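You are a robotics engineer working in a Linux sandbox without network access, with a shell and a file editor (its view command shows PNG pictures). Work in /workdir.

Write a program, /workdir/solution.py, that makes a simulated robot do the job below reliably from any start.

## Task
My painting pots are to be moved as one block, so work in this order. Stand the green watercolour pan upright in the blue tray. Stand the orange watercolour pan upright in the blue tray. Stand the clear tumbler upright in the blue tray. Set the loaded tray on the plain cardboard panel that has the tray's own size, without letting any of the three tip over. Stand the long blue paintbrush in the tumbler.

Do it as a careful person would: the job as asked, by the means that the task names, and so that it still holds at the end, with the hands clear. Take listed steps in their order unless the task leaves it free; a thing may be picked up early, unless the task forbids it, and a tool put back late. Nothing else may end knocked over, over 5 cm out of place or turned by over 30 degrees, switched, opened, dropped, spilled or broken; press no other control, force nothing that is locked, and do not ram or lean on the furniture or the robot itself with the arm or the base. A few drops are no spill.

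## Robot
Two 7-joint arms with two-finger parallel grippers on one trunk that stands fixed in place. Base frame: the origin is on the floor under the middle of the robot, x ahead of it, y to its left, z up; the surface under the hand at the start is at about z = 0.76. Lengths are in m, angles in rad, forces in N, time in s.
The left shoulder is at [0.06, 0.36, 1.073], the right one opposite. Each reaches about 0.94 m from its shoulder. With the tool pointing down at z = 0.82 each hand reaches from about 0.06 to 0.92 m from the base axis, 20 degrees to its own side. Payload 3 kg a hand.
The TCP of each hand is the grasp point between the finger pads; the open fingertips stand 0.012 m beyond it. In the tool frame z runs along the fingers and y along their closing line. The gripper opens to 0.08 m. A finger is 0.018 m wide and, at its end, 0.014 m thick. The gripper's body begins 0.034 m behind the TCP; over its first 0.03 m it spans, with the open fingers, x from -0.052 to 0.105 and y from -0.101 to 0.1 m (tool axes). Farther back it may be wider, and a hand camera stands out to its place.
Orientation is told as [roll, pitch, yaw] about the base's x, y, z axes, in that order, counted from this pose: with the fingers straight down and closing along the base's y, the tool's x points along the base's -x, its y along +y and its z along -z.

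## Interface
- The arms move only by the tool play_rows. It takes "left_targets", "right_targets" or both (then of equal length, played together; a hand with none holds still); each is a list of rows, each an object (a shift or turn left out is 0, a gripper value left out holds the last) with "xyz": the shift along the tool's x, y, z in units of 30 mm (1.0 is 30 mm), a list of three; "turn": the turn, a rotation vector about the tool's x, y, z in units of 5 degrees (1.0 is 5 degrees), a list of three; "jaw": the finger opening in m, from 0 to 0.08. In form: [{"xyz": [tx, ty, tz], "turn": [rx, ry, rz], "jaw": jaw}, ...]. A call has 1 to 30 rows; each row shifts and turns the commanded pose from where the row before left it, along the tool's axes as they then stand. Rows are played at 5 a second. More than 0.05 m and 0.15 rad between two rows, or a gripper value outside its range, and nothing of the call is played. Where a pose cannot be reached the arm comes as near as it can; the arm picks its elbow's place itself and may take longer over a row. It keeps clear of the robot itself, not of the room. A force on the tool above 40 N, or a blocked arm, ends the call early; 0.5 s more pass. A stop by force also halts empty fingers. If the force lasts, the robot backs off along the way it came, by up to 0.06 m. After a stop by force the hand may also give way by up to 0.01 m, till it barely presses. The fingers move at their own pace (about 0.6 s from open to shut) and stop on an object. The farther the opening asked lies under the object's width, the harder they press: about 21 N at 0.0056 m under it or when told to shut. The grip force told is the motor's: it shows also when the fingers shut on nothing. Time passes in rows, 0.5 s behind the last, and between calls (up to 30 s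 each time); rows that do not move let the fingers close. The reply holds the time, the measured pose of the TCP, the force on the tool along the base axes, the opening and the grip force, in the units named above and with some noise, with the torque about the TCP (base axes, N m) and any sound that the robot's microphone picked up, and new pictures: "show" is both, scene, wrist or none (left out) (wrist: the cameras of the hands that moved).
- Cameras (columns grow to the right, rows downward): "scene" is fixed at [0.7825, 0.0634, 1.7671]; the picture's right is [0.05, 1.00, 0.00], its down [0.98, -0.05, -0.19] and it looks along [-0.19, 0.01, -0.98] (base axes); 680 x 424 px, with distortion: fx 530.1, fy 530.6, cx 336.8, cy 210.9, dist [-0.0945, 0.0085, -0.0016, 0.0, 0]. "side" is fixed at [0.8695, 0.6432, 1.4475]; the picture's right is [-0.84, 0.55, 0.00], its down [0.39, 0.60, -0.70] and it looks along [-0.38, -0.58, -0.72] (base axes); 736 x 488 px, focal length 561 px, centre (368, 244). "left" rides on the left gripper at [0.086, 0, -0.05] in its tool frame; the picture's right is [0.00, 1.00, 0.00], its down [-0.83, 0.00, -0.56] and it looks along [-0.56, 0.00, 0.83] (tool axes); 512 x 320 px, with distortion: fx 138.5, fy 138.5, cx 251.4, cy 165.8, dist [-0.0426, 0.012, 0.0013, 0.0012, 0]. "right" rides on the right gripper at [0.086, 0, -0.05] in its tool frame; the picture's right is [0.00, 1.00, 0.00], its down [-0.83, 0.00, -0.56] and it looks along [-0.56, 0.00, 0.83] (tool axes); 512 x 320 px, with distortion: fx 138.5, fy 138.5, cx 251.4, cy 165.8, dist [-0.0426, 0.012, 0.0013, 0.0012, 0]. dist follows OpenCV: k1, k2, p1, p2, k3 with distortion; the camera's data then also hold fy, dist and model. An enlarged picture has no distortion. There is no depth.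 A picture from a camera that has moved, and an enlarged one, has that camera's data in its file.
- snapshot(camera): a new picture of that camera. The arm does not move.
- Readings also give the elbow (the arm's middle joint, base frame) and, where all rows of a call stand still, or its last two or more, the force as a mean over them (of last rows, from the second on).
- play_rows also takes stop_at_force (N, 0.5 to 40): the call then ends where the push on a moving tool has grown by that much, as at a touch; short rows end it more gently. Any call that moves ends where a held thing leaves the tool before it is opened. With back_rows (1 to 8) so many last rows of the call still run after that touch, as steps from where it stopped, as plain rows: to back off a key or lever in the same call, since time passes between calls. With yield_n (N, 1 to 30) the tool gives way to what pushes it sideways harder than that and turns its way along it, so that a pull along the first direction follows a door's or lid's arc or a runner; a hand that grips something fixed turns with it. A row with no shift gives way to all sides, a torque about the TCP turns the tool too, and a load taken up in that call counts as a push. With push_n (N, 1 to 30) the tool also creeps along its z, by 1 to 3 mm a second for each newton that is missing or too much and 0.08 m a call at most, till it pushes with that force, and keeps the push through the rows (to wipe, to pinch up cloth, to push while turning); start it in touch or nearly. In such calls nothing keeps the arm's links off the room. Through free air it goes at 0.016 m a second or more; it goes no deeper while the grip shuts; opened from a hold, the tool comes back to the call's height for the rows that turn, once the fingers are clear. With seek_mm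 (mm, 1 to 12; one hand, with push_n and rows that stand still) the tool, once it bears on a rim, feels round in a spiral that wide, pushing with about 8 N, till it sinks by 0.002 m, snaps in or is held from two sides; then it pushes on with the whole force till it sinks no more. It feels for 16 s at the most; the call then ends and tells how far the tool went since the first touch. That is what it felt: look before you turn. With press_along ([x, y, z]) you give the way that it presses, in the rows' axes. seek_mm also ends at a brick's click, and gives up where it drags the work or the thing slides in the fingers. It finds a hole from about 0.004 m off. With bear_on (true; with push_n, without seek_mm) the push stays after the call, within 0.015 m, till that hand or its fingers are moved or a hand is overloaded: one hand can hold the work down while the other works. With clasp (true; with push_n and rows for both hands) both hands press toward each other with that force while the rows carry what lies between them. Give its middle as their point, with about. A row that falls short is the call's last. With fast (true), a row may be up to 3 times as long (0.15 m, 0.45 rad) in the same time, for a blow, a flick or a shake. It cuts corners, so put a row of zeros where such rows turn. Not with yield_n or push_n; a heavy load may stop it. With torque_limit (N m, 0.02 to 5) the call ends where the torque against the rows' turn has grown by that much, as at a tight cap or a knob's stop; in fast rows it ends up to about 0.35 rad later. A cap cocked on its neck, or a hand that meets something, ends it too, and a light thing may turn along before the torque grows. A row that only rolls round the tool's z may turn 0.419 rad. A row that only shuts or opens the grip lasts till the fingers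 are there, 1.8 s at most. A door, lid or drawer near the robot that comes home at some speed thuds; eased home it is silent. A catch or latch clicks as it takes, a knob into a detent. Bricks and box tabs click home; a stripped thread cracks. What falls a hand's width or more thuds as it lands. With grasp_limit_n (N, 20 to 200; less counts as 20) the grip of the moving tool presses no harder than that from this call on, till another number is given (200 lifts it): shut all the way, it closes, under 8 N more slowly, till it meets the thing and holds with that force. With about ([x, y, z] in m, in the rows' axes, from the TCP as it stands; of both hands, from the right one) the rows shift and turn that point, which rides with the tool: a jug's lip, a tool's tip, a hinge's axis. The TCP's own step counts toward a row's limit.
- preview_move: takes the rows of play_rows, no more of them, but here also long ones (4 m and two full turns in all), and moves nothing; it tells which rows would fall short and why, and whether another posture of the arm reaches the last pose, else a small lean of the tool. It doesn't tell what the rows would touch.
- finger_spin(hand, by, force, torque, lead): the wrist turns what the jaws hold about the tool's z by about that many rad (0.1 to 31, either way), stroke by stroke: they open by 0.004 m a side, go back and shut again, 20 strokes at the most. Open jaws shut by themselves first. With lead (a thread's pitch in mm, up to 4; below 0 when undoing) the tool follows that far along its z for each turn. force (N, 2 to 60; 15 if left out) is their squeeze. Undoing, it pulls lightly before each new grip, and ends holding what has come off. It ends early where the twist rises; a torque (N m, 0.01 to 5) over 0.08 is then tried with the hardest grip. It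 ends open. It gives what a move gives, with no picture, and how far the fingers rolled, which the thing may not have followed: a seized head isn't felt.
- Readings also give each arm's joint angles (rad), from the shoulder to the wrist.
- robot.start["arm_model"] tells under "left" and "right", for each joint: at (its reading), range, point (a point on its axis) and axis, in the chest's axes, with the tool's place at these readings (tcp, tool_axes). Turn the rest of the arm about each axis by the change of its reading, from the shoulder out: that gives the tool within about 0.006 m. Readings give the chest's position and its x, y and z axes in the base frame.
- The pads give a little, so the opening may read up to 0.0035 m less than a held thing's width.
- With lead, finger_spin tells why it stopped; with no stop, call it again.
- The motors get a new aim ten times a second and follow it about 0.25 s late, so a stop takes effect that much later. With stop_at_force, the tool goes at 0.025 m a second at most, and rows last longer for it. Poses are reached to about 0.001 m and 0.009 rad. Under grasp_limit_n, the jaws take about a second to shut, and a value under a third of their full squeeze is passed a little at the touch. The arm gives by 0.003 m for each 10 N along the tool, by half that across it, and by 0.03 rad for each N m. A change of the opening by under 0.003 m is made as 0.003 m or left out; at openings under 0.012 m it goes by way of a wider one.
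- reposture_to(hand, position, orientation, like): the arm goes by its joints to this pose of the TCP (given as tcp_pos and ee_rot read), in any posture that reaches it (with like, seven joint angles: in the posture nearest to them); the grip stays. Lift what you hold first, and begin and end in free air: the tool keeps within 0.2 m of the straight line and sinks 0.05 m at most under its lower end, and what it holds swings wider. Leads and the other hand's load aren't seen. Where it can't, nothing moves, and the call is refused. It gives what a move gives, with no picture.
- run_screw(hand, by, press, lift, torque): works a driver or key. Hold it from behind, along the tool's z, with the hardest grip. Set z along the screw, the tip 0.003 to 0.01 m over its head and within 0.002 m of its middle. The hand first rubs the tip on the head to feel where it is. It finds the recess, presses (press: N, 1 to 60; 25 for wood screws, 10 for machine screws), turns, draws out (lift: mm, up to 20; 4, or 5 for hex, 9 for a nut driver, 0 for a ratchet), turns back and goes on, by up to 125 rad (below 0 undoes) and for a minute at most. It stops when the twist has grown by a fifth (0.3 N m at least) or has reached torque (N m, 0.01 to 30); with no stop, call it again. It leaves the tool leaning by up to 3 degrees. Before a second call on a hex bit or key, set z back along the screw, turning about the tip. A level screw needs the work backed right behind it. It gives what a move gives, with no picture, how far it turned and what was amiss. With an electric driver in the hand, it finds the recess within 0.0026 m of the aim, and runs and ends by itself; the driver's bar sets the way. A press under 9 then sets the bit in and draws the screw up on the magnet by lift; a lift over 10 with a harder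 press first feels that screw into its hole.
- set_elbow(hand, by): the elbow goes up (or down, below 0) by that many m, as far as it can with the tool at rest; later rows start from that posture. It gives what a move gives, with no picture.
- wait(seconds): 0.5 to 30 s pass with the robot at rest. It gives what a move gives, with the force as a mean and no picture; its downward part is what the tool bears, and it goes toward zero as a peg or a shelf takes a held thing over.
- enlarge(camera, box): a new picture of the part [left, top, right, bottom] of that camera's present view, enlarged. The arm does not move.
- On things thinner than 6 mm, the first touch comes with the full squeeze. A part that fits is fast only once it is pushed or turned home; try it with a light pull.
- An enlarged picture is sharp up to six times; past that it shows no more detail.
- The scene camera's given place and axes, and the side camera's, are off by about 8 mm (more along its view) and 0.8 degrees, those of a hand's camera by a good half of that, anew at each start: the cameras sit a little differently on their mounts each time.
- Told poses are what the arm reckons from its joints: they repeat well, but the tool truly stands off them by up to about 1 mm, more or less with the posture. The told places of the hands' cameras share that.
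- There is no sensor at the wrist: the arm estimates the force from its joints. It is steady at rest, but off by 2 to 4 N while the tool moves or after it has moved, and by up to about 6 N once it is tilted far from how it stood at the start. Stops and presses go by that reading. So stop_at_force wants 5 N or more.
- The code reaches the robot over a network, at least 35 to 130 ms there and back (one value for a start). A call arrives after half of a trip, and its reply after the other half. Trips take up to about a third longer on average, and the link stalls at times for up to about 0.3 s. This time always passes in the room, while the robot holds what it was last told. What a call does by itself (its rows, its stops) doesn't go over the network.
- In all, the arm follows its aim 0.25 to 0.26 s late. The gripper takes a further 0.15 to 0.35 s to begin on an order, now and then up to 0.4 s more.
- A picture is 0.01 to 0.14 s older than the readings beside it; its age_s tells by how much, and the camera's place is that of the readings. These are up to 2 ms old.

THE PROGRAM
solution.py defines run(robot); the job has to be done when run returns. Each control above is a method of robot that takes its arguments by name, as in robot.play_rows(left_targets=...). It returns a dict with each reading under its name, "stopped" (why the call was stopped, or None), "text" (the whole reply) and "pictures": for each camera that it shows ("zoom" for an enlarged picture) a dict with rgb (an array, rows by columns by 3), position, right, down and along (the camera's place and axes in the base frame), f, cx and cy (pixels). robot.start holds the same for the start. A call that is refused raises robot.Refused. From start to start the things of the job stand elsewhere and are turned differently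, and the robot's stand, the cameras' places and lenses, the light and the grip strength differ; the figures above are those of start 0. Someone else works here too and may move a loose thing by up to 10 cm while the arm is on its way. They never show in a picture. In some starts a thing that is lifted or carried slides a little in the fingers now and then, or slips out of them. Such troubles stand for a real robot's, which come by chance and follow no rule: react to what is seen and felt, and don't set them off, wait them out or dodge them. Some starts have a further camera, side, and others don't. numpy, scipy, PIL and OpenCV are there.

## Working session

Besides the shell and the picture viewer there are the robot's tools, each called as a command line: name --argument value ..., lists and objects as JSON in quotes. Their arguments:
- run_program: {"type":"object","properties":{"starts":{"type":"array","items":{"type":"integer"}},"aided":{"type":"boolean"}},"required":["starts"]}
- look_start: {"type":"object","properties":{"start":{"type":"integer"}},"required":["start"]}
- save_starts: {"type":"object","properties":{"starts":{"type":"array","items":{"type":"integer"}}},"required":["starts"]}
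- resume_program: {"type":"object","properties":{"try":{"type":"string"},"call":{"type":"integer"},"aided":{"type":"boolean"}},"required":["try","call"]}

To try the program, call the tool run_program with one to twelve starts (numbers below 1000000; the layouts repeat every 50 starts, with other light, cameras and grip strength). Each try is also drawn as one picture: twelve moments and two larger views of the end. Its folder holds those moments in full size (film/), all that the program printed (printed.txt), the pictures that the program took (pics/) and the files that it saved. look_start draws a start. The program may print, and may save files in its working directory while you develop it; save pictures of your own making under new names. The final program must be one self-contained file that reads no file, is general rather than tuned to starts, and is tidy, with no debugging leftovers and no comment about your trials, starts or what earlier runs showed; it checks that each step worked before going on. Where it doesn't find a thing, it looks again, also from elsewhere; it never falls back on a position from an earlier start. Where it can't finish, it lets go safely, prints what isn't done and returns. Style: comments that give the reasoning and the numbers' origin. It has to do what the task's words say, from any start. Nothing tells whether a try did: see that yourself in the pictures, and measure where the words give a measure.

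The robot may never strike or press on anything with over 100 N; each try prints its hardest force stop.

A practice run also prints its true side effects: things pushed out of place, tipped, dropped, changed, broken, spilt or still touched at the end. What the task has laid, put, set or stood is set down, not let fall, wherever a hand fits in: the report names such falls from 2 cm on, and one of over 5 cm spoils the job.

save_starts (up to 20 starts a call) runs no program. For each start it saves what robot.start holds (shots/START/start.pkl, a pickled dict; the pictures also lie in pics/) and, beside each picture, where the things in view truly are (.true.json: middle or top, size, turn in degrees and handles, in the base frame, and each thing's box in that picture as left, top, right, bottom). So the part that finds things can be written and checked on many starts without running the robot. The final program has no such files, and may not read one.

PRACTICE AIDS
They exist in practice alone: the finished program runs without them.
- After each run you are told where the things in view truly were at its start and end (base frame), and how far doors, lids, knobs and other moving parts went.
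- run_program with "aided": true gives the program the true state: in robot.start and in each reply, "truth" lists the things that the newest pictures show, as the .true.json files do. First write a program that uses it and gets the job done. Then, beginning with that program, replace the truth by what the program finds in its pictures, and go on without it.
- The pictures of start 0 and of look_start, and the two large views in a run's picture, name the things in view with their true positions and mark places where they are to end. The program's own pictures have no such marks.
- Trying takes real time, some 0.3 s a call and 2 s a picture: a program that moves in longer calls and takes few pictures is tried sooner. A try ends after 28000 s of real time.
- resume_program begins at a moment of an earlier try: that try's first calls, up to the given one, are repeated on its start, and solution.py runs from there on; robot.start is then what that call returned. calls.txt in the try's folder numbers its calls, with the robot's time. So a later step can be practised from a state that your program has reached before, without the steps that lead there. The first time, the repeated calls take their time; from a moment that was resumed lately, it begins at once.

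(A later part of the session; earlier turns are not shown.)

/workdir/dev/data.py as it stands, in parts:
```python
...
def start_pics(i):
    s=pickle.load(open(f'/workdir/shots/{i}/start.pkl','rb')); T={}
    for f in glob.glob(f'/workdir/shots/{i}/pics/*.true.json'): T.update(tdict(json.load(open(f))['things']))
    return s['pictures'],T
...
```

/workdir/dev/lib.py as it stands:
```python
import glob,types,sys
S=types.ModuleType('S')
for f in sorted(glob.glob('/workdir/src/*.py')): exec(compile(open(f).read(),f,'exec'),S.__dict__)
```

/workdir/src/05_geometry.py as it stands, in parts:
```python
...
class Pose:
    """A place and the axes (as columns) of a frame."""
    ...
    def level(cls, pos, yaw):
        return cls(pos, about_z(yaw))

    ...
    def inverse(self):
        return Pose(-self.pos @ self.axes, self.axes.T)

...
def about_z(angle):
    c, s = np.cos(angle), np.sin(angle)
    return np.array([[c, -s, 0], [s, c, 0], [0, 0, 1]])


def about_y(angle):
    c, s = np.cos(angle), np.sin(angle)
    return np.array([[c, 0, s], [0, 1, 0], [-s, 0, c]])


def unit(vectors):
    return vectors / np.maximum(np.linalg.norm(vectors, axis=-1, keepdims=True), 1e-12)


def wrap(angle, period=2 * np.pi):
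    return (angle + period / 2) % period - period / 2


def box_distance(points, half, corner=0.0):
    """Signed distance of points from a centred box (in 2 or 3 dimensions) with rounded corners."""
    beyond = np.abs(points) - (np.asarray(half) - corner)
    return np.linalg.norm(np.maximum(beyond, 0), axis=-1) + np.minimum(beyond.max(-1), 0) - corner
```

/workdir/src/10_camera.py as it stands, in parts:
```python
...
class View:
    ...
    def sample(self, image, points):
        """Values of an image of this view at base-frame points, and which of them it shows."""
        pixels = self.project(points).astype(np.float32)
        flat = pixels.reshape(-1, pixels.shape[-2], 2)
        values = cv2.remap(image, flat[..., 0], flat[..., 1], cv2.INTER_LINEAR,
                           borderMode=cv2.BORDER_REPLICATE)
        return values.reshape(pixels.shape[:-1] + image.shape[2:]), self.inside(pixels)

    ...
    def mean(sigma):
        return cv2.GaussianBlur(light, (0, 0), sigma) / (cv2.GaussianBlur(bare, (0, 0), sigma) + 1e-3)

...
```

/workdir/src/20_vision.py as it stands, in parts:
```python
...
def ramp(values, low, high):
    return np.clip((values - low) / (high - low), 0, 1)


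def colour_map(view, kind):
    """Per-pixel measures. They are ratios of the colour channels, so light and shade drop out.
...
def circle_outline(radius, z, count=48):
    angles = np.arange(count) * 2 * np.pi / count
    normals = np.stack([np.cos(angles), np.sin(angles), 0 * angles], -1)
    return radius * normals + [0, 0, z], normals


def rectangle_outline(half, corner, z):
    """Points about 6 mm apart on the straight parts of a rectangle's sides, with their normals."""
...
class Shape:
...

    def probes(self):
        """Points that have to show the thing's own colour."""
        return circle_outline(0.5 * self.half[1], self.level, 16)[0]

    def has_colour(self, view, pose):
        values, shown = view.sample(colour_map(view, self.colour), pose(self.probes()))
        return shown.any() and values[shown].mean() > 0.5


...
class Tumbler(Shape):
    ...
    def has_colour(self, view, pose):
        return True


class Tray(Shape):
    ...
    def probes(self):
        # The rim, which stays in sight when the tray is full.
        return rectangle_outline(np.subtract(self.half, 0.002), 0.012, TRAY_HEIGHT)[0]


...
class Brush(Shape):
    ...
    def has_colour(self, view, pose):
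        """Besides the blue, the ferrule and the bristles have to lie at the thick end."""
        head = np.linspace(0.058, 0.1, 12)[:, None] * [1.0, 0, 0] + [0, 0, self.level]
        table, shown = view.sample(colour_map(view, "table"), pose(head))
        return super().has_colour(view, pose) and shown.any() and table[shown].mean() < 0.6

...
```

```bash
cd /workdir; python3 - <<'E'
f='src/20_vision.py'; s=open(f).read()
old=s[s.index('        """Besides the blue, the ferrule'):s.index('    def probes(self):\n        return np.linspace(-0.07')]
s=s.replace(old,'''        """Besides the blue, ferrule and bristles have to lie at the head, and the tail be bluer."""
        head = np.linspace(0.06, 0.102, 12)[:, None] * [1.0, 0, 0] + [0, 0, self.level]
        table, shown = view.sample(colour_map(view, "table"), pose(head))
        blue = [view.sample(colour_map(view, "blueness"), pose(head * [end, 1, 1]))[0] for end in (1, -1)]
        return (super().has_colour(view, pose) and shown.any() and table[shown].mean() < 0.6
                and blue[1].mean() > blue[0][shown].mean() + 0.1)

''')
open(f,'w').write(s)
E
cat > src/00_head.py <<'E'
"""Loads two watercolour pans and a tumbler into the tray, sets the tray on its panel and stands
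the paintbrush in the tumbler.

The program first finds its cameras' mounting errors from the table's grain. It then repeats one
cycle: work out from what it has seen which step is the first one not done, plan that step against
a model of the arms' reach and the hands' shape, look closely, act, and look again. A thing that
was moved or has slipped is therefore handled like any other: it is found anew and the step redone.
"""
import itertools

import cv2
import numpy as np
from scipy.optimize import least_squares, minimize
from scipy.spatial import cKDTree
from scipy.spatial.transform import Rotation

# Lengths are in m, angles in rad and forces in N.
HANDS = ("left", "right")
TABLE_Z = 0.76
WORK_AREA = ((0.36, 0.92), (-0.70, 0.70))    # x and y of the table as far as the arms reach
PIXEL_OFFSET = -0.5                          # cx and cy count from a pixel's corner, OpenCV from its middle

# The things' measured sizes.
PAN_RADIUS, PAN_HEIGHT = 0.022, 0.018
TUMBLER_RADIUS, TUMBLER_FOOT_RADIUS, TUMBLER_HEIGHT, TUMBLER_FLOOR = 0.0325, 0.030, 0.085, 0.012
TRAY_HALF, TRAY_HEIGHT, TRAY_FLOOR, TRAY_WALL = (0.075, 0.05), 0.03, 0.004, 0.003
PANEL_HEIGHT = 0.003                         # its length and width are the tray's
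BRUSH_HALF, BRUSH_RADIUS = 0.1125, 0.005

PANS = ("green pan", "orange pan")
POTS = PANS + ("tumbler",)                   # in the order of loading
THINGS = POTS + ("tray", "panel", "brush")
UP = np.array([0.0, 0.0, 1.0])


class Trouble(Exception):
    """A step didn't go as planned. The job lets go safely, looks again and plans anew."""


E
cat > src/30_model.py <<'E'
# ----------------------------------------------------------------------------------------------
# What the arms reach and what the hands touch
# ----------------------------------------------------------------------------------------------

TOOL_DOWN = np.diag([-1.0, 1.0, -1.0])
SIDE = {"left": 1.0, "right": -1.0}


class Grip:
    """A pose of the tool with its closing line level. The yaw isn't wrapped, so that it also tells
    how far the wrist is wound. A tilt above 0 lifts the hand's camera."""

    def __init__(self, pos, yaw, tilt=0.0):
        self.pos, self.yaw, self.tilt = np.array(pos, float), float(yaw), float(tilt)
        self.pose = Pose(pos, about_z(yaw) @ TOOL_DOWN @ about_y(tilt))

    @classmethod
    def nearest(cls, pose, yaw):
        """The grip nearest to a pose of the tool, wound like the given yaw."""
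        closing = pose.axes[:, 1]
        yaw += wrap(np.arctan2(-closing[0], closing[1]) - yaw)
        fingers = pose.axes[:, 2] @ about_z(yaw)
        return cls(pose.pos, yaw, np.arctan2(-fingers[0], -fingers[2]))

    def shifted(self, by):
        return Grip(self.pos + by, self.yaw, self.tilt)

    def backed(self, distance):
        return self.shifted(-distance * self.pose.axes[:, 2])

    def backed_to(self, z):
        """Drawn back along the fingers till the TCP is at least that high."""
        return self.backed(max(z - self.pos[2], 0.0) / np.cos(self.tilt))

    def at_height(self, z):
        return self.shifted((z - self.pos[2]) * UP)

    def toward(self, other, share):
        return Grip(self.pos + share * (other.pos - self.pos), self.yaw + share * (other.yaw - self.yaw),
                    self.tilt + share * (other.tilt - self.tilt))


def strain(hand, grip):
    """How hard a grip is for the arm with its elbow up: about 0 when easy, inf when out of reach.
    The lengths and ranges are those of robot.start["arm_model"]."""
    upper, fore, fore_offset, wrist_offset, tool_length = 0.327, 0.393, 0.212, 0.088, 0.207
    x, y, z = grip.pose.axes.T
    flange = grip.pos - tool_length * z - [0.06, 0.36 * SIDE[hand], 1.073]
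    forearm = flange
    for _ in range(5):
        outward = unit(forearm - z * (forearm @ z))
        wrist = flange - wrist_offset * outward
        span = np.linalg.norm(wrist)
        dip = fore_offset + np.arccos(min((span ** 2 + fore ** 2 - upper ** 2) / (2 * span * fore), 1.0))
        line = wrist / span
        forearm = np.cos(dip) * line - np.sin(dip) * unit(UP - line * line[2])
    bend = np.arccos(np.clip(forearm @ z, -1, 1))
    rough = grip.yaw - np.arctan2(flange[1], flange[0])
    roll = SIDE[hand] * (rough + wrap(np.arctan2(-outward @ y, -outward @ x) - rough))
    spare_reach = upper + fore - span
    spare_roll = min(roll + 3.648, 2.077 - roll)
    if spare_reach < 0.011 or spare_roll < 0.15 or span < 0.3 or bend > 2.6:
        return np.inf
    # A forearm in line with the tool makes the wrist swing about, so that counts as well.
    return (ramp(-spare_reach, -0.05, -0.011) + ramp(-spare_roll, -0.6, -0.15)
            + 2 * ramp(-bend, -0.55, -0.15))


def windings(hand, grip):
    """The same pose with the wrist wound either way, as far as the arm reaches it, with its strain."""
    yaws = (wrap(grip.yaw) + turns * 2 * np.pi for turns in (-1, 0, 1))
    grips = [Grip(grip.pos, yaw, grip.tilt) for yaw in yaws if -4.9 < yaw * SIDE[hand] < 2.6]
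    return [(effort, each) for each in grips if (effort := strain(hand, each)) < np.inf]


def box(x, y, z):
    return np.mean([x, y, z], 1), np.ptp([x, y, z], axis=1) / 2


# The hand's parts in the tool's axes, measured in side views: the body (narrower at its end), the
# block opposite the camera, the camera, its stalk, and the wrist.
HAND_BODY = [box((-0.018, 0.018), (-0.101, 0.101), (-0.045, -0.034)),
             box((-0.022, 0.022), (-0.103, 0.103), (-0.125, -0.045)),
             box((-0.053, -0.02), (-0.018, 0.018), (-0.085, -0.043)),
             box((0.072, 0.107), (-0.016, 0.016), (-0.085, -0.047)),
             box((0.02, 0.08), (-0.008, 0.008), (-0.098, -0.066)),
             box((-0.06, 0.06), (-0.09, 0.09), (-0.25, -0.11))]


def finger_boxes(opening):
    """A finger is 0.014 thick at the pad and grows outward from there to 0.026."""
    steps = ((0.009, 0.015, (-0.009, 0.012)), (0.0095, 0.021, (-0.016, -0.009)), (0.011, 0.027, (-0.034, -0.016)))
    return [box((-half, half), (side * opening / 2, side * (opening / 2 + thick)), z)
            for half, thick, z in steps for side in (-1, 1)]


def distance_to(boxes, grip, points):
    if not len(points):
        return 1.0
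    centres, halves = np.swapaxes(boxes, 0, 1)
    return box_distance(grip.pose.inverse()(points)[:, None] - centres, halves).min()


def surface_points(name):
    """Points on the parts of a thing that a hand could meet, in the thing's frame."""
    if name in PANS:
        rings = [(r, PAN_HEIGHT) for r in (PAN_RADIUS, 0.011)] + [(PAN_RADIUS, 0.008)]
        return np.vstack([circle_outline(r, z, 28)[0] for r, z in rings])
    if name == "tumbler":
        return np.vstack([circle_outline(TUMBLER_FOOT_RADIUS + share * (TUMBLER_RADIUS - TUMBLER_FOOT_RADIUS),
                                         share * TUMBLER_HEIGHT, 32)[0] for share in np.linspace(0, 1, 7)])
    if name == "tray":
        edges = ((0, TRAY_HEIGHT), (TRAY_WALL, TRAY_HEIGHT), (0, 0.0))
        return np.vstack([rectangle_outline(np.subtract(TRAY_HALF, inset), 0.002, z)[0] for inset, z in edges])
    if name == "brush":
        x = np.linspace(-BRUSH_HALF, BRUSH_HALF, 30)[:, None] * [1.0, 0, 0]
        return np.vstack([x + [0, side * BRUSH_RADIUS, 1.6 * BRUSH_RADIUS] for side in (-1, 1)])
    return np.empty((0, 3))


SURFACES = {name: surface_points(name) for name in THINGS}


def cloud(things, without=()):
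    return np.vstack([np.empty((0, 3))] + [pose(SURFACES[name]) for name, pose in things.items()
                                           if name not in without])


def room(grip, opening, things, target):
    """The room that the hand has at a grip, and on its way there along the fingers. The body, which
    comes down on things, is held to 4 mm more than the fingers, which only slide past them."""
    others = cloud(things, [target])
    others = others[np.linalg.norm(others - grip.pos, axis=1) < 0.2]
    own = things[target](SURFACES[target])
    least = 1.0
    for back in (0.0, 0.015, 0.04, 0.08):
        at = grip.backed(back)
        least = min(least, distance_to(finger_boxes(opening), at, others),
                    distance_to(HAND_BODY, at, others) - 0.004, distance_to(HAND_BODY, at, own))
    return least


def lies_in(tray, pose, radius):
    """Whether a round thing at this pose is within the tray's walls."""
    return box_distance(tray.inverse()(pose.pos)[:2], TRAY_HALF) < -0.7 * radius


def radius_of(pot):
    return PAN_RADIUS if pot in PANS else TUMBLER_FOOT_RADIUS + 0.001


def contents(things):
    tray = things.get("tray")
    return [pot for pot in POTS if tray and pot in things and lies_in(tray, things[pot], radius_of(pot))]


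def after_move(things, name, pose):
    """The things' poses once one has been moved; what stands in the tray goes with it."""
    moved = dict(things, **{name: pose})
    if name == "tray":
        moved.update({pot: pose @ things["tray"].inverse() @ things[pot] for pot in contents(things)})
    return moved


# ----------------------------------------------------------------------------------------------
# Planning: where the pots stand in the tray, and which hand takes a thing how
# ----------------------------------------------------------------------------------------------

# Openings for going round a thing and for letting it go, and the widths read while it is held.
JAWS = {"pan": (0.066, 0.049, (0.038, 0.047)), "tumbler": (0.08, 0.08, (0.056, 0.068)),
        "tray": (0.014, 0.014, (0.0012, 0.007)), "brush": (0.03, 0.03, (0.004, 0.013))}
PAN_GRASP_Z = 0.019        # fingertips 7 mm above the pan's foot, so they stay off the tray's floor
TUMBLER_GRASP_Z = 0.066    # leaves the body 15 mm above the rim
PINCH_Z = 0.022            # the whole pad on the tray's wall, the fingertips 3 mm off its floor
PINCH_TILT = 0.42          # leans the body off the tumbler and lifts the camera over its rim
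PINCH_GAP = 0.045          # from the tumbler's middle to the pinch, along the tray, at that tilt
BRUSH_GRASP_X = 0.028      # the handle's thickest part: 0.14 from its end, well clear of the rim later
BRUSH_GRASP_Z = 0.0138     # fingertips 2 mm above the table
LEAST_ROOM = 0.0005


def jaws(name):
    return JAWS["pan" if name in PANS else name]


def layout_gaps(slots, closing, pinch, done):
    """All gaps in a loaded tray that is pinched by its wall at -y with the tumbler toward +x: between
    pots and walls, round the fingers as they set each pan down, and round the pinching finger."""
    inner = np.subtract(TRAY_HALF, TRAY_WALL)
    finger = np.array([pinch + 0.001, 0.0105 - inner[1]])
    gaps = [slots["tumbler"][0] - pinch - PINCH_GAP + 0.0035]
    for pot in POTS:
        gaps.append(box_distance(slots[pot] - finger, (0.012, 0.0105)) - radius_of(pot))
        if pot not in done:
            gaps += [*(inner - radius_of(pot) - slots[pot]), *(inner - radius_of(pot) + slots[pot])]
    for a, b in itertools.combinations(POTS, 2):
        if a not in done or b not in done:
            gaps.append(np.linalg.norm(slots[a] - slots[b]) - radius_of(a) - radius_of(b) + 0.001 * (b == "tumbler"))
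    half = np.array([jaws(PANS[0])[1] / 2 + 0.015, 0.009])
    for pan, other, angle in zip(PANS, PANS[::-1], closing):
        if pan not in done:
            axes = about_z(angle)[:2, :2]
            corners = slots[pan] + (half * [[1, 1], [1, -1], [-1, 1], [-1, -1]]) @ axes.T
            gaps += [*(inner - corners).ravel(), *(inner + corners).ravel()]
            if other in done or pan == PANS[1]:
                gaps.append(box_distance((slots[other] - slots[pan]) @ axes, half) - PAN_RADIUS)
    return np.array(gaps)


def best_layout(standing, guess):
    """Places for the missing pots that make the smallest gap as wide as can be. `standing` has the
    places of the others. Returns that gap, all places, and the pinch's place along the tray."""
    def unpack(mm):
        slots = {pot: standing.get(pot, mm[2 * i:2 * i + 2] / 1000) for i, pot in enumerate(POTS)}
        return slots, mm[6:8] / 30, mm[8] / 1000

    # A pinch nearer to the tumbler twists less, which is worth a little of the gap.
    result = minimize(lambda mm: -mm[9] - 0.02 * mm[8], np.append(guess, 0.0), method="SLSQP",
                      constraints={"type": "ineq",
                                   "fun": lambda mm: 1000 * layout_gaps(*unpack(mm), standing) - mm[9]},
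                      bounds=[(None, None)] * 8 + [(-50, 20), (None, 4.0)], options={"maxiter": 60, "ftol": 1e-3})
    slots, closing, pinch = unpack(result.x)
    return layout_gaps(slots, closing, pinch, standing).min(), slots, pinch


@functools.lru_cache(maxsize=None)
def layouts(standing):
    """The ways to fill the tray, given ((pot, x, y), ...) of what stands in it, in the tray's frame.
    Each is (gap, places, pinch), the pinch as (place along the tray, tumbler's end, wall's side).

    The tray is too wide for the jaws, so it is pinched by a long wall, as near to the tumbler's
    weight as the hand's body allows. The guesses (in mm) are the roomiest packing for that, with
    3.5 mm all round, and the next best: both pans side by side, and the pinch beyond them."""
    middle, end, beside = (-6, 21, 85), (-46, -4, 47), (-29, 21, 94)
    found = []
    for (a, b, tumbler, pinch), along, across in itertools.product(
            [(middle, end, (37, -12), -7), (end, middle, (37, -12), -7),
             (beside, (-7, -21, 90), (37, 12), -45), ((-7, -21, 90), beside, (37, 12), -45)], (1, -1), (1, -1)):
        mirror = np.array([along, across])
        gap, slots, pinch = best_layout({pot: mirror * [x, y] for pot, x, y in standing},
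                                        [*a[:2], *b[:2], *tumbler, a[2], b[2], pinch])
        if gap > -0.001:
            found.append((gap, {pot: mirror * slot for pot, slot in slots.items()}, (along * pinch, along, -across)))
    return found


def pinch_at(tray, x, end, side, tilt=PINCH_TILT):
    """The grip on the tray's long wall at that side, with the hand's camera toward that end."""
    return Grip(tray([x, side * (TRAY_HALF[1] - TRAY_WALL / 2), PINCH_Z]), tray.yaw + np.pi * (end > 0), tilt)


def grasps(name, things):
    """The grips by which a thing can be taken where it is, each with a cost."""
    pose = things[name]
    if name in POTS:
        height = PAN_GRASP_Z if name in PANS else TUMBLER_GRASP_Z
        # A tilted hand reaches farther.
        return [(4 * abs(tilt), Grip(pose.pos + height * UP, yaw, tilt))
                for tilt in (0.0, -0.3, 0.3) for yaw in pose.yaw + np.radians(np.arange(0, 360, 15))]
    if name == "brush":
        return [(4 * abs(tilt) + 20 * abs(x - BRUSH_GRASP_X), Grip(pose([x, 0, BRUSH_GRASP_Z + 0.008 * abs(tilt)]),
                                                                  pose.yaw + turn, tilt))
                for x in (BRUSH_GRASP_X, -0.01) for turn in (np.pi, 0.0) for tilt in (0.0, -0.3, 0.3)]
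    # Rough weights in kg, from the things' sizes: only the balance point matters.
    weights = {"tray": 0.06, "tumbler": 0.2, PANS[0]: 0.03, PANS[1]: 0.03}
    load = ["tray"] + contents(things)
    balance = np.average([pose.inverse()(things[each].pos)[0] for each in load], weights=[weights[each] for each in load])
    tilts = (PINCH_TILT,) if "tumbler" in load else (0.0, 0.3)
    return [(60 * abs(x - balance) + tilt, pinch_at(pose, x, end, side, tilt))
            for x in np.arange(-0.051, 0.052, 0.003) for end in (1, -1) for side in (1, -1) for tilt in tilts]


def tightness(gap, wanted):
    return np.inf if gap < LEAST_ROOM else 3 * max(1 - gap / wanted, 0.0)


class Transfer:
    """One hand's way of taking a thing at `pick` and setting it down at `place`."""

    def __init__(self, cost, hand, pick, place):
        self.cost, self.hand, self.pick, self.place = cost, hand, pick, place


def usable(name, things, options, opening, hands, wanted):
    """Those of the (cost, grip) options that a hand reaches and has room for: (cost, hand, grip)."""
    found = []
    for cost, grip in options:
        reached = [(hand, effort, each) for hand in hands for effort, each in windings(hand, grip)
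                   if strain(hand, each.backed_to(TRAVEL_Z)) < np.inf]
        if reached:
            cost += tightness(room(grip, opening, things, name), wanted)
            found += [(cost + effort, hand, each) for hand, effort, each in reached if cost < np.inf]
    return found


def transfers(name, things, goals, hands=HANDS, options=None):
    """The ways to bring a thing to any of the goal poses with one hand, the best first."""
    wide, release, _ = jaws(name)
    inside = name in contents(things)
    picks = usable(name, things, options or grasps(name, things), release if inside else wide, hands,
                   0.003 if inside or name == "tray" else 0.012)
    found = []
    for goal in goals:
        there = after_move(things, name, goal)
        if name in POTS:
            # A round thing may be turned on the way, so any pick goes with any place at its tilt.
            places = usable(name, there, grasps(name, there), release, {hand for _, hand, _ in picks}, 0.003)
            found += [Transfer(cost + more + 0.15 * abs(place.yaw - pick.yaw), hand, pick, place)
                      for (cost, hand, pick), (more, same, place) in itertools.product(picks, places)
                      if hand == same and pick.tilt == place.tilt]
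            continue
        for cost, hand, pick in sorted(picks, key=lambda each: each[0])[:12]:
            place = Grip.nearest(goal @ things[name].inverse() @ pick.pose, pick.yaw)
            found += [Transfer(cost + more + 0.3 * abs(place.yaw - pick.yaw), hand, pick, place)
                      for more, _, place in usable(name, there, [(0.0, place)], release, [hand], 0.003)]
    return sorted(found, key=lambda each: each.cost)


def panel_goals(panel):
    return [Pose.level(panel.pos + PANEL_HEIGHT * UP, panel.yaw + turn) for turn in (0, np.pi)]


def slot_pose(tray, slot):
    return Pose.level(tray([*slot, TRAY_FLOOR]), tray.yaw)


def loading_plan(things):
    """The best (cost, places) with which every missing pot can be brought in and the tray then be
    carried to the panel; None if there is none where the things now are."""
    tray, inside = things["tray"], contents(things)
    standing = tuple((pot, *np.round(tray.inverse()(things[pot].pos)[:2], 4)) for pot in inside)
    best = None
    for gap, slots, pinch in layouts(standing):
        lever = abs(slots["tumbler"][0] - pinch[0]) - PINCH_GAP
        cost = 1000 * max(0.003 - gap, 0) + 100 * lever
        loaded = dict(things, **{pot: slot_pose(tray, slots[pot]) for pot in POTS if pot not in inside})
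        stages = [("tray", loaded, panel_goals(things["panel"]), [(0.0, pinch_at(tray, *pinch))])]
        state = things
        for pot in (pot for pot in POTS if pot not in inside):
            stages.append((pot, state, [loaded[pot]], None))
            state = dict(state, **{pot: loaded[pot]})
        for name, state, goals, options in stages:
            if cost < (best[0] if best else np.inf):
                ways = transfers(name, state, goals, options=options)
                cost += ways[0].cost if ways else np.inf
        if cost < (best[0] if best else np.inf):
            best = cost, slots
    return best

E
sed -i 's/^import itertools/import functools\nimport itertools/' src/00_head.py
cat >> src/00_head.py <<'E'
TRAVEL_Z = 0.90
E
cat > dev/t7.py <<'E'
import sys; sys.path.insert(0,'dev')
from lib import S; from data import *; import time
K={'green':'green pan','orange':'orange pan'}
def things_of(T):
    return {K.get(n,n):S.Pose.level([t['centre'][0],t['centre'][1],0.76],np.radians(t['yaw'])) for n,t in T.items()}
PAN={9:(0.688,-0.287,96),12:(0.708,-0.469,-136),26:(0.619,-0.43,-66),11:(0.58,-0.35,30)}
def start_things(i):
    _,T=start_pics(i); th=things_of(T)
    if 'panel' not in th: x,y,a=PAN[i]; th['panel']=S.Pose.level([x,y,0.76],np.radians(a))
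    return th
if __name__=='__main__':
    t=time.time()
    for g,s,p in S.layouts(())[::4]: print(round(g*1000,1),{k:np.round(v*1000,1).tolist() for k,v in s.items()},np.round(p,4))
    print(time.time()-t)
    for i in range(30):
        th=start_things(i); t=time.time(); b=S.loading_plan(th)
        print(i,b and (round(b[0],1),[np.round(v*1000).tolist() for v in b[1].values()]),round(time.time()-t,1))
E
python3 dev/t7.py
```

```text
3.5 {'green pan': [-6.4, 21.5], 'orange pan': [-46.5, -4.0], 'tumbler': [37.5, -12.5]} [-0.0075  1.     -1.    ]
3.5 {'green pan': [-46.5, -4.0], 'orange pan': [-6.4, 21.5], 'tumbler': [37.5, -12.5]} [-0.0075  1.     -1.    ]
3.7 {'green pan': [-28.7, 21.3], 'orange pan': [-7.2, -21.3], 'tumbler': [37.3, 12.3]} [-0.0455  1.     -1.    ]
3.7 {'green pan': [-7.2, -21.3], 'orange pan': [-28.7, 21.3], 'tumbler': [37.3, 12.3]} [-0.0455  1.     -1.    ]
0.25812244415283203
0 (np.float64(9.5), [[-46.0, -4.0], [-6.0, 21.0], [37.0, -12.0]]) 11.5
1 (np.float64(8.2), [[46.0, 4.0], [6.0, -21.0], [-37.0, 12.0]]) 13.0
2 (np.float64(6.1), [[-46.0, -4.0], [-6.0, 21.0], [37.0, -12.0]]) 12.2
3 (np.float64(6.6), [[-46.0, 4.0], [-6.0, -21.0], [37.0, 12.0]]) 7.4
4 (np.float64(5.4), [[-46.0, 4.0], [-6.0, -21.0], [37.0, 12.0]]) 12.3
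5 (np.float64(9.6), [[-6.0, -21.0], [-46.0, 4.0], [37.0, 12.0]]) 5.7
6 (np.float64(6.7), [[-46.0, 4.0], [-6.0, -21.0], [37.0, 12.0]]) 9.2
7 (np.float64(9.2), [[-46.0, 4.0], [-6.0, -21.0], [37.0, 12.0]]) 10.4
8 (np.float64(5.8), [[46.0, 4.0], [6.0, -21.0], [-37.0, 12.0]]) 7.7
9 (np.float64(9.0), [[-46.0, 4.0], [-6.0, -21.0], [37.0, 12.0]]) 4.0
10 (np.float64(4.9), [[46.0, -4.0], [6.0, 21.0], [-37.0, -12.0]]) 15.6
11 (np.float64(8.4), [[46.0, -4.0], [6.0, 21.0], [-37.0, -12.0]]) 7.2
12 (np.float64(5.9), [[-46.0, 4.0], [-6.0, -21.0], [37.0, 12.0]]) 5.2
13 (np.float64(7.7), [[7.0, -21.0], [29.0, 21.0], [-37.0, 12.0]]) 9.2
14 (np.float64(5.6), [[-46.0, 4.0], [-6.0, -21.0], [37.0, 12.0]]) 8.4
15 (np.float64(7.1), [[-7.0, 21.0], [-29.0, -21.0], [37.0, -12.0]]) 7.5
16 (np.float64(5.2), [[-6.0, -21.0], [-46.0, 4.0], [37.0, 12.0]]) 4.6
17 (np.float64(6.0), [[-46.0, 4.0], [-6.0, -21.0], [37.0, 12.0]]) 7.6
18 (np.float64(5.0), [[46.0, -4.0], [6.0, 21.0], [-37.0, -12.0]]) 8.6
19 (np.float64(8.6), [[6.0, 21.0], [46.0, -4.0], [-37.0, -12.0]]) 7.0
20 (np.float64(7.8), [[46.0, 4.0], [6.0, -21.0], [-37.0, 12.0]]) 12.7
21 (np.float64(9.3), [[46.0, 4.0], [6.0, -21.0], [-37.0, 12.0]]) 5.0
22 (np.float64(5.1), [[46.0, -4.0], [6.0, 21.0], [-37.0, -12.0]]) 9.9
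23 (np.float64(5.7), [[46.0, -4.0], [6.0, 21.0], [-37.0, -12.0]]) 11.6
24 (np.float64(5.5), [[46.0, -4.0], [6.0, 21.0], [-37.0, -12.0]]) 6.2
25 (np.float64(7.5), [[46.0, -4.0], [6.0, 21.0], [-37.0, -12.0]]) 7.5
26 (np.float64(6.0), [[-6.0, -21.0], [-46.0, 4.0], [37.0, 12.0]]) 5.5
27 None 0.1
28 (np.float64(7.8), [[7.0, 21.0], [29.0, -21.0], [-37.0, -12.0]]) 8.2
29 (np.float64(6.6), [[46.0, 4.0], [6.0, -21.0], [-37.0, 12.0]]) 12.1
```

```bash
cd /workdir && ls -la . src dev runs && cat src/00_head.py src/05_geometry.py src/10_camera.py
```

```text
.:
total 40
drwxr-xr-x  8 agent agent 4096 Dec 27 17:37 .
drwxr-xr-x 22 root  root  4096 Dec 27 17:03 ..
drwxr-xr-x  2 agent agent 4096 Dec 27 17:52 dev
drwxr-xr-x  2 agent agent 4096 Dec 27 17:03 pics
drwxr-xr-x 11 agent agent 4096 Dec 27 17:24 runs
drwxr-xr-x 32 agent agent 4096 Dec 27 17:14 shots
-rw-r--r--  1 agent agent 4940 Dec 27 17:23 solution.py
drwxr-xr-x  2 agent agent 4096 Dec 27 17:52 src
drwxr-xr-x  3 agent agent 4096 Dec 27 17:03 start0

dev:
total 14768
drwxr-xr-x 2 agent agent    4096 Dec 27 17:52 .
drwxr-xr-x 8 agent agent    4096 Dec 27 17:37 ..
-rw-r--r-- 1 agent agent    2798 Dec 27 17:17 base.py
-rw-r--r-- 1 agent agent    1809 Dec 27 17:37 colstats.py
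-rw-r--r-- 1 agent agent     664 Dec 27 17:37 data.py
-rw-r--r-- 1 agent agent     360 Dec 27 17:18 e1.py
-rw-r--r-- 1 agent agent    2784 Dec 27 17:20 e2.py
-rw-r--r-- 1 agent agent    2142 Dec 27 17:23 e3.py
-rw-r--r-- 1 agent agent    1640 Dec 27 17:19 layout.py
-rw-r--r-- 1 agent agent     145 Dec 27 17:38 lib.py
-rw-r--r-- 1 agent agent 2684668 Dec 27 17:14 m0.png
-rw-r--r-- 1 agent agent 2670609 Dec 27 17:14 m1.png
-rw-r--r-- 1 agent agent 2781739 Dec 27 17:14 m2.png
-rw-r--r-- 1 agent agent 2640937 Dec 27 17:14 m3.png
-rw-r--r-- 1 agent agent 2715482 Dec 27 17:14 m4.png
-rw-r--r-- 1 agent agent     699 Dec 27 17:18 mont.py
-rw-r--r-- 1 agent agent     862 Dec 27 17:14 summ.py
-rw-r--r-- 1 agent agent     937 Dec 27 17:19 t1.py
-rw-r--r-- 1 agent agent     332 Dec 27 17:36 t2.py
-rw-r--r-- 1 agent agent    1337 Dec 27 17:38 t3.py
-rw-r--r-- 1 agent agent    1574 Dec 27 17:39 t4.py
-rw-r--r-- 1 agent agent     917 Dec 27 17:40 t5.py
-rw-r--r-- 1 agent agent   43533 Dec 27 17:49 t6.pkl
-rw-r--r-- 1 agent agent    1625 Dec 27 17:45 t6.py
-rw-r--r-- 1 agent agent     919 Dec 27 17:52 t7.py
-rw-r--r-- 1 agent agent 1493460 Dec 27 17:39 v.png

runs:
total 44
drwxr-xr-x 11 agent agent 4096 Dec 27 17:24 .
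drwxr-xr-x  8 agent agent 4096 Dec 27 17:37 ..
drwxr-xr-x  4 agent agent 4096 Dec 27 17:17 003_start0
drwxr-xr-x  4 agent agent 4096 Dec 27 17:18 004_start0
drwxr-xr-x  4 agent agent 4096 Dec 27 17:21 005_start22
drwxr-xr-x  4 agent agent 4096 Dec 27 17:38 006_start1
drwxr-xr-x  4 agent agent 4096 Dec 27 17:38 006_start12
drwxr-xr-x  4 agent agent 4096 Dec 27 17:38 006_start26
drwxr-xr-x  4 agent agent 4096 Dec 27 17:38 006_start4
drwxr-xr-x  4 agent agent 4096 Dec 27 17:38 006_start7
drwxr-xr-x  4 agent agent 4096 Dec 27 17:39 006_start9

src:
total 60
drwxr-xr-x 2 agent agent  4096 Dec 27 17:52 .
drwxr-xr-x 8 agent agent  4096 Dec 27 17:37 ..
-rw-r--r-- 1 agent agent  1706 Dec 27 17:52 00_head.py
-rw-r--r-- 1 agent agent  1753 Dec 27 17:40 05_geometry.py
-rw-r--r-- 1 agent agent  7660 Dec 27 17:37 10_camera.py
-rw-r--r-- 1 agent agent 14533 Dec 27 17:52 20_vision.py
-rw-r--r-- 1 agent agent 17705 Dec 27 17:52 30_model.py
"""Loads two watercolour pans and a tumbler into the tray, sets the tray on its panel and stands
the paintbrush in the tumbler.

The program first finds its cameras' mounting errors from the table's grain. It then repeats one
cycle: work out from what it has seen which step is the first one not done, plan that step against
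a model of the arms' reach and the hands' shape, look closely, act, and look again. A thing that
was moved or has slipped is therefore handled like any other: it is found anew and the step redone.
"""
import functools
import itertools

import cv2
import numpy as np
from scipy.optimize import least_squares, minimize
from scipy.spatial import cKDTree
from scipy.spatial.transform import Rotation

# Lengths are in m, angles in rad and forces in N.
HANDS = ("left", "right")
TABLE_Z = 0.76
WORK_AREA = ((0.36, 0.92), (-0.70, 0.70))    # x and y of the table as far as the arms reach
PIXEL_OFFSET = -0.5                          # cx and cy count from a pixel's corner, OpenCV from its middle

# The things' measured sizes.
PAN_RADIUS, PAN_HEIGHT = 0.022, 0.018
TUMBLER_RADIUS, TUMBLER_FOOT_RADIUS, TUMBLER_HEIGHT, TUMBLER_FLOOR = 0.0325, 0.030, 0.085, 0.012
TRAY_HALF, TRAY_HEIGHT, TRAY_FLOOR, TRAY_WALL = (0.075, 0.05), 0.03, 0.004, 0.003
PANEL_HEIGHT = 0.003                         # its length and width are the tray's
BRUSH_HALF, BRUSH_RADIUS = 0.1125, 0.005

PANS = ("green pan", "orange pan")
POTS = PANS + ("tumbler",)                   # in the order of loading
THINGS = POTS + ("tray", "panel", "brush")
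UP = np.array([0.0, 0.0, 1.0])


class Trouble(Exception):
    """A step didn't go as planned. The job lets go safely, looks again and plans anew."""


TRAVEL_Z = 0.90
# ----------------------------------------------------------------------------------------------
# Geometry
# ----------------------------------------------------------------------------------------------

class Pose:
    """A place and the axes (as columns) of a frame."""

    def __init__(self, pos, axes):
        self.pos = np.array(pos, float)
        self.axes = np.array(axes, float)

    @classmethod
    def level(cls, pos, yaw):
        return cls(pos, about_z(yaw))

    def __call__(self, points):
        return self.pos + np.asarray(points, float) @ self.axes.T

    def __matmul__(self, other):
        return Pose(self(other.pos), self.axes @ other.axes)

    def inverse(self):
        return Pose(-self.pos @ self.axes, self.axes.T)

    def shifted(self, by):
        return Pose(self.pos + by, self.axes)

    @property
    def yaw(self):
        return np.arctan2(self.axes[1, 0], self.axes[0, 0])

    @property
    def tilt(self):
        return np.arccos(np.clip(self.axes[2, 2], -1, 1))


def about_z(angle):
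    c, s = np.cos(angle), np.sin(angle)
    return np.array([[c, -s, 0], [s, c, 0], [0, 0, 1]])


def about_y(angle):
    c, s = np.cos(angle), np.sin(angle)
    return np.array([[c, 0, s], [0, 1, 0], [-s, 0, c]])


def unit(vectors):
    return vectors / np.maximum(np.linalg.norm(vectors, axis=-1, keepdims=True), 1e-12)


def wrap(angle, period=2 * np.pi):
    return (angle + period / 2) % period - period / 2


def box_distance(points, half, corner=0.0):
    """Signed distance of points from a centred box (in 2 or 3 dimensions) with rounded corners."""
    beyond = np.abs(points) - (np.asarray(half) - corner)
    return np.linalg.norm(np.maximum(beyond, 0), axis=-1) + np.minimum(beyond.max(-1), 0) - corner

# ----------------------------------------------------------------------------------------------
# Cameras
# ----------------------------------------------------------------------------------------------

class View:
    """One picture with its camera. `mount` is that camera's mounting error (shift in m, then turn
    in rad, both in the camera's own axes); it is shared by all pictures of the camera."""

    def __init__(self, picture, camera, mount):
        self.camera = camera
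        self.rgb = np.asarray(picture["rgb"], np.float32)
        self.focal = np.array([picture["f"], picture.get("fy", picture["f"])], float)
        self.centre = np.array([picture["cx"], picture["cy"]], float) + PIXEL_OFFSET
        self.dist = np.array(picture["dist"] if picture.get("dist") is not None else [0.0] * 5, float)
        self.told_pos = np.array(picture["position"], float)
        self.told_axes = np.array([picture["right"], picture["down"], picture["along"]], float)
        self.set_mount(mount)
        self.maps = {}

    def set_mount(self, mount):
        self.pos = self.told_pos + mount[:3] @ self.told_axes
        self.axes = Rotation.from_rotvec(mount[3:]).as_matrix() @ self.told_axes

    def project(self, points):
        """Pixels of base-frame points; far outside the picture for points the camera can't show."""
        local = (np.asarray(points, float) - self.pos) @ self.axes.T
        depth = np.maximum(local[..., 2], 1e-4)
        x, y = local[..., 0] / depth, local[..., 1] / depth
        r2 = x * x + y * y
        # Beyond the picture's corners the distortion polynomial folds back into the picture.
        corner = np.maximum(np.abs(self.centre), np.abs(self.rgb.shape[1::-1] - self.centre))
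        outside = (r2 > 1.5 * np.sum((corner / self.focal) ** 2)) | (local[..., 2] < 1e-3)
        k1, k2, p1, p2, k3 = self.dist
        gain = 1 + r2 * (k1 + r2 * (k2 + r2 * k3))
        bent = np.stack([x * gain + 2 * p1 * x * y + p2 * (r2 + 2 * x * x),
                         y * gain + 2 * p2 * x * y + p1 * (r2 + 2 * y * y)], -1)
        return np.where(outside[..., None], -1e4, self.centre + self.focal * bent)

    def inside(self, pixels, margin=1):
        height, width = self.rgb.shape[:2]
        u, v = pixels[..., 0], pixels[..., 1]
        return (u >= margin) & (u < width - 1 - margin) & (v >= margin) & (v < height - 1 - margin)

    def sample(self, image, points):
        """Values of an image of this view at base-frame points, and which of them it shows."""
        pixels = self.project(points).astype(np.float32)
        flat = pixels.reshape(-1, pixels.shape[-2], 2)
        values = cv2.remap(image, flat[..., 0], flat[..., 1], cv2.INTER_LINEAR,
                           borderMode=cv2.BORDER_REPLICATE)
        return values.reshape(pixels.shape[:-1] + image.shape[2:]), self.inside(pixels)

    def footprint(self, points):
        """Metres per pixel at these points, across the line of sight."""
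        return np.linalg.norm(np.asarray(points) - self.pos, axis=-1) / self.focal[0]


def grid(x_range, y_range, z, step):
    """Points of a level plane; axis 0 runs along x and axis 1 along y."""
    x, y = np.meshgrid(np.arange(*x_range, step), np.arange(*y_range, step), indexing="ij")
    return np.stack([x, y, np.full_like(x, z)], -1)


def grain_map(view, points):
    """The table's grain, seen from straight above, and where the view shows bare table.
    Only bare table is used: whatever lies on it is higher and would bring parallax."""
    rgb, shown = view.sample(view.rgb, points)
    rays = points - view.pos
    shown &= -rays[..., 2] > 0.5 * np.linalg.norm(rays, axis=-1)
    bare = shown & (view.sample(colour_map(view, "table"), points)[0] > 0.5)
    bare = cv2.erode(bare.astype(np.uint8), np.ones((5, 5), np.uint8)).astype(np.float32)
    light = np.log(rgb.sum(-1) + 20) * bare

    def mean(sigma):
        return cv2.GaussianBlur(light, (0, 0), sigma) / (cv2.GaussianBlur(bare, (0, 0), sigma) + 1e-3)

    # The band pass drops the sensor's noise and the arms' soft shadows.
    return (mean(1.0) - mean(5.0)) * bare, bare


def match_grain(first, second, reach):
    """Grid cells of patches in the first grain map, and of the same patches in the second."""
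    (grain_a, bare_a), (grain_b, bare_b) = first, second
    half, edge = 16, 16 + reach
    cover = cv2.blur(bare_a * bare_b, (2 * half + 1, 2 * half + 1))
    found = []
    for i in range(edge, cover.shape[0] - edge, half):
        for j in range(edge, cover.shape[1] - edge, half):
            if cover[i, j] < 0.8:
                continue
            match = cv2.matchTemplate(grain_b[i - edge:i + edge + 1, j - edge:j + edge + 1],
                                      grain_a[i - half:i + half + 1, j - half:j + half + 1],
                                      cv2.TM_CCOEFF_NORMED)
            a, b = np.unravel_index(match.argmax(), match.shape)
            if match[a, b] > 0.55 and 0 < a < 2 * reach and 0 < b < 2 * reach:
                found.append([i, j, i + a - reach + peak_offset(match[a - 1:a + 2, b]),
                              j + b - reach + peak_offset(match[a, b - 1:b + 2])])
    return np.reshape(found, (-1, 2, 2))


def peak_offset(three):
    """Where the parabola through three neighbouring values has its top."""
    return 0.5 * (three[0] - three[2]) / min(three[0] - 2 * three[1] + three[2], -1e-9)


def calibrate(views, mounts):
    """Finds the cameras' mounting errors: with the right ones, the same bit of grain lands on the
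    same spot of the table in every view. The hands' known poses fix the scale and the place.
    Returns how many patches agree to 1.5 mm for each camera."""
    step = 0.0015
    points = grid(*WORK_AREA, TABLE_Z, step)
    cameras = sorted({view.camera for view in views})
    # The stated errors: 8 mm and 0.8 degrees for fixed cameras, a good half for a hand's.
    spread = np.concatenate([np.repeat([0.008, 0.014], 3) * (0.6 if camera in HANDS else 1.0)
                             for camera in cameras])
    errors = np.concatenate([mounts[camera] for camera in cameras])

    def use(values):
        for view in views:
            view.set_mount(values.reshape(-1, 6)[cameras.index(view.camera)])

    def on_table(view, directions):
        rays = directions @ view.axes
        return view.pos[:2] + rays[:, :2] * (TABLE_Z - view.pos[2]) / rays[:, 2:]

    def gaps(pairs):
        return [on_table(a, to_a) - on_table(b, to_b) for a, to_a, b, to_b in pairs]

    def residuals(values, pairs):
        use(values)
        return np.concatenate([gap.ravel() / 0.001 for gap in gaps(pairs)] + [values / spread])

    pairs = []
    for reach, tolerance in ((28, 3.0), (10, 1.0), (4, 0.6)):
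        maps = [grain_map(view, points) for view in views]
        pairs = []
        for (a, map_a), (b, map_b) in itertools.combinations(zip(views, maps), 2):
            if a.camera in HANDS or b.camera in HANDS:
                cells = match_grain(map_a, map_b, reach)
                spots = points[0, 0] + step * np.pad(cells, ((0, 0), (0, 0), (0, 1)))
                pairs.append((a, (spots[:, 0] - a.pos) @ a.axes.T, b, (spots[:, 1] - b.pos) @ b.axes.T))
        errors = least_squares(residuals, errors, args=(pairs,), x_scale=spread, loss="cauchy",
                               f_scale=tolerance, max_nfev=25).x
        use(errors)
    agreeing = dict.fromkeys(cameras, 0)
    for (a, _, b, _), gap in zip(pairs, gaps(pairs)):
        for camera in {a.camera, b.camera}:
            agreeing[camera] += int(np.sum(np.linalg.norm(gap, axis=1) < 0.0015))
    mounts.update(zip(cameras, errors.reshape(-1, 6)))
    return agreeing
```

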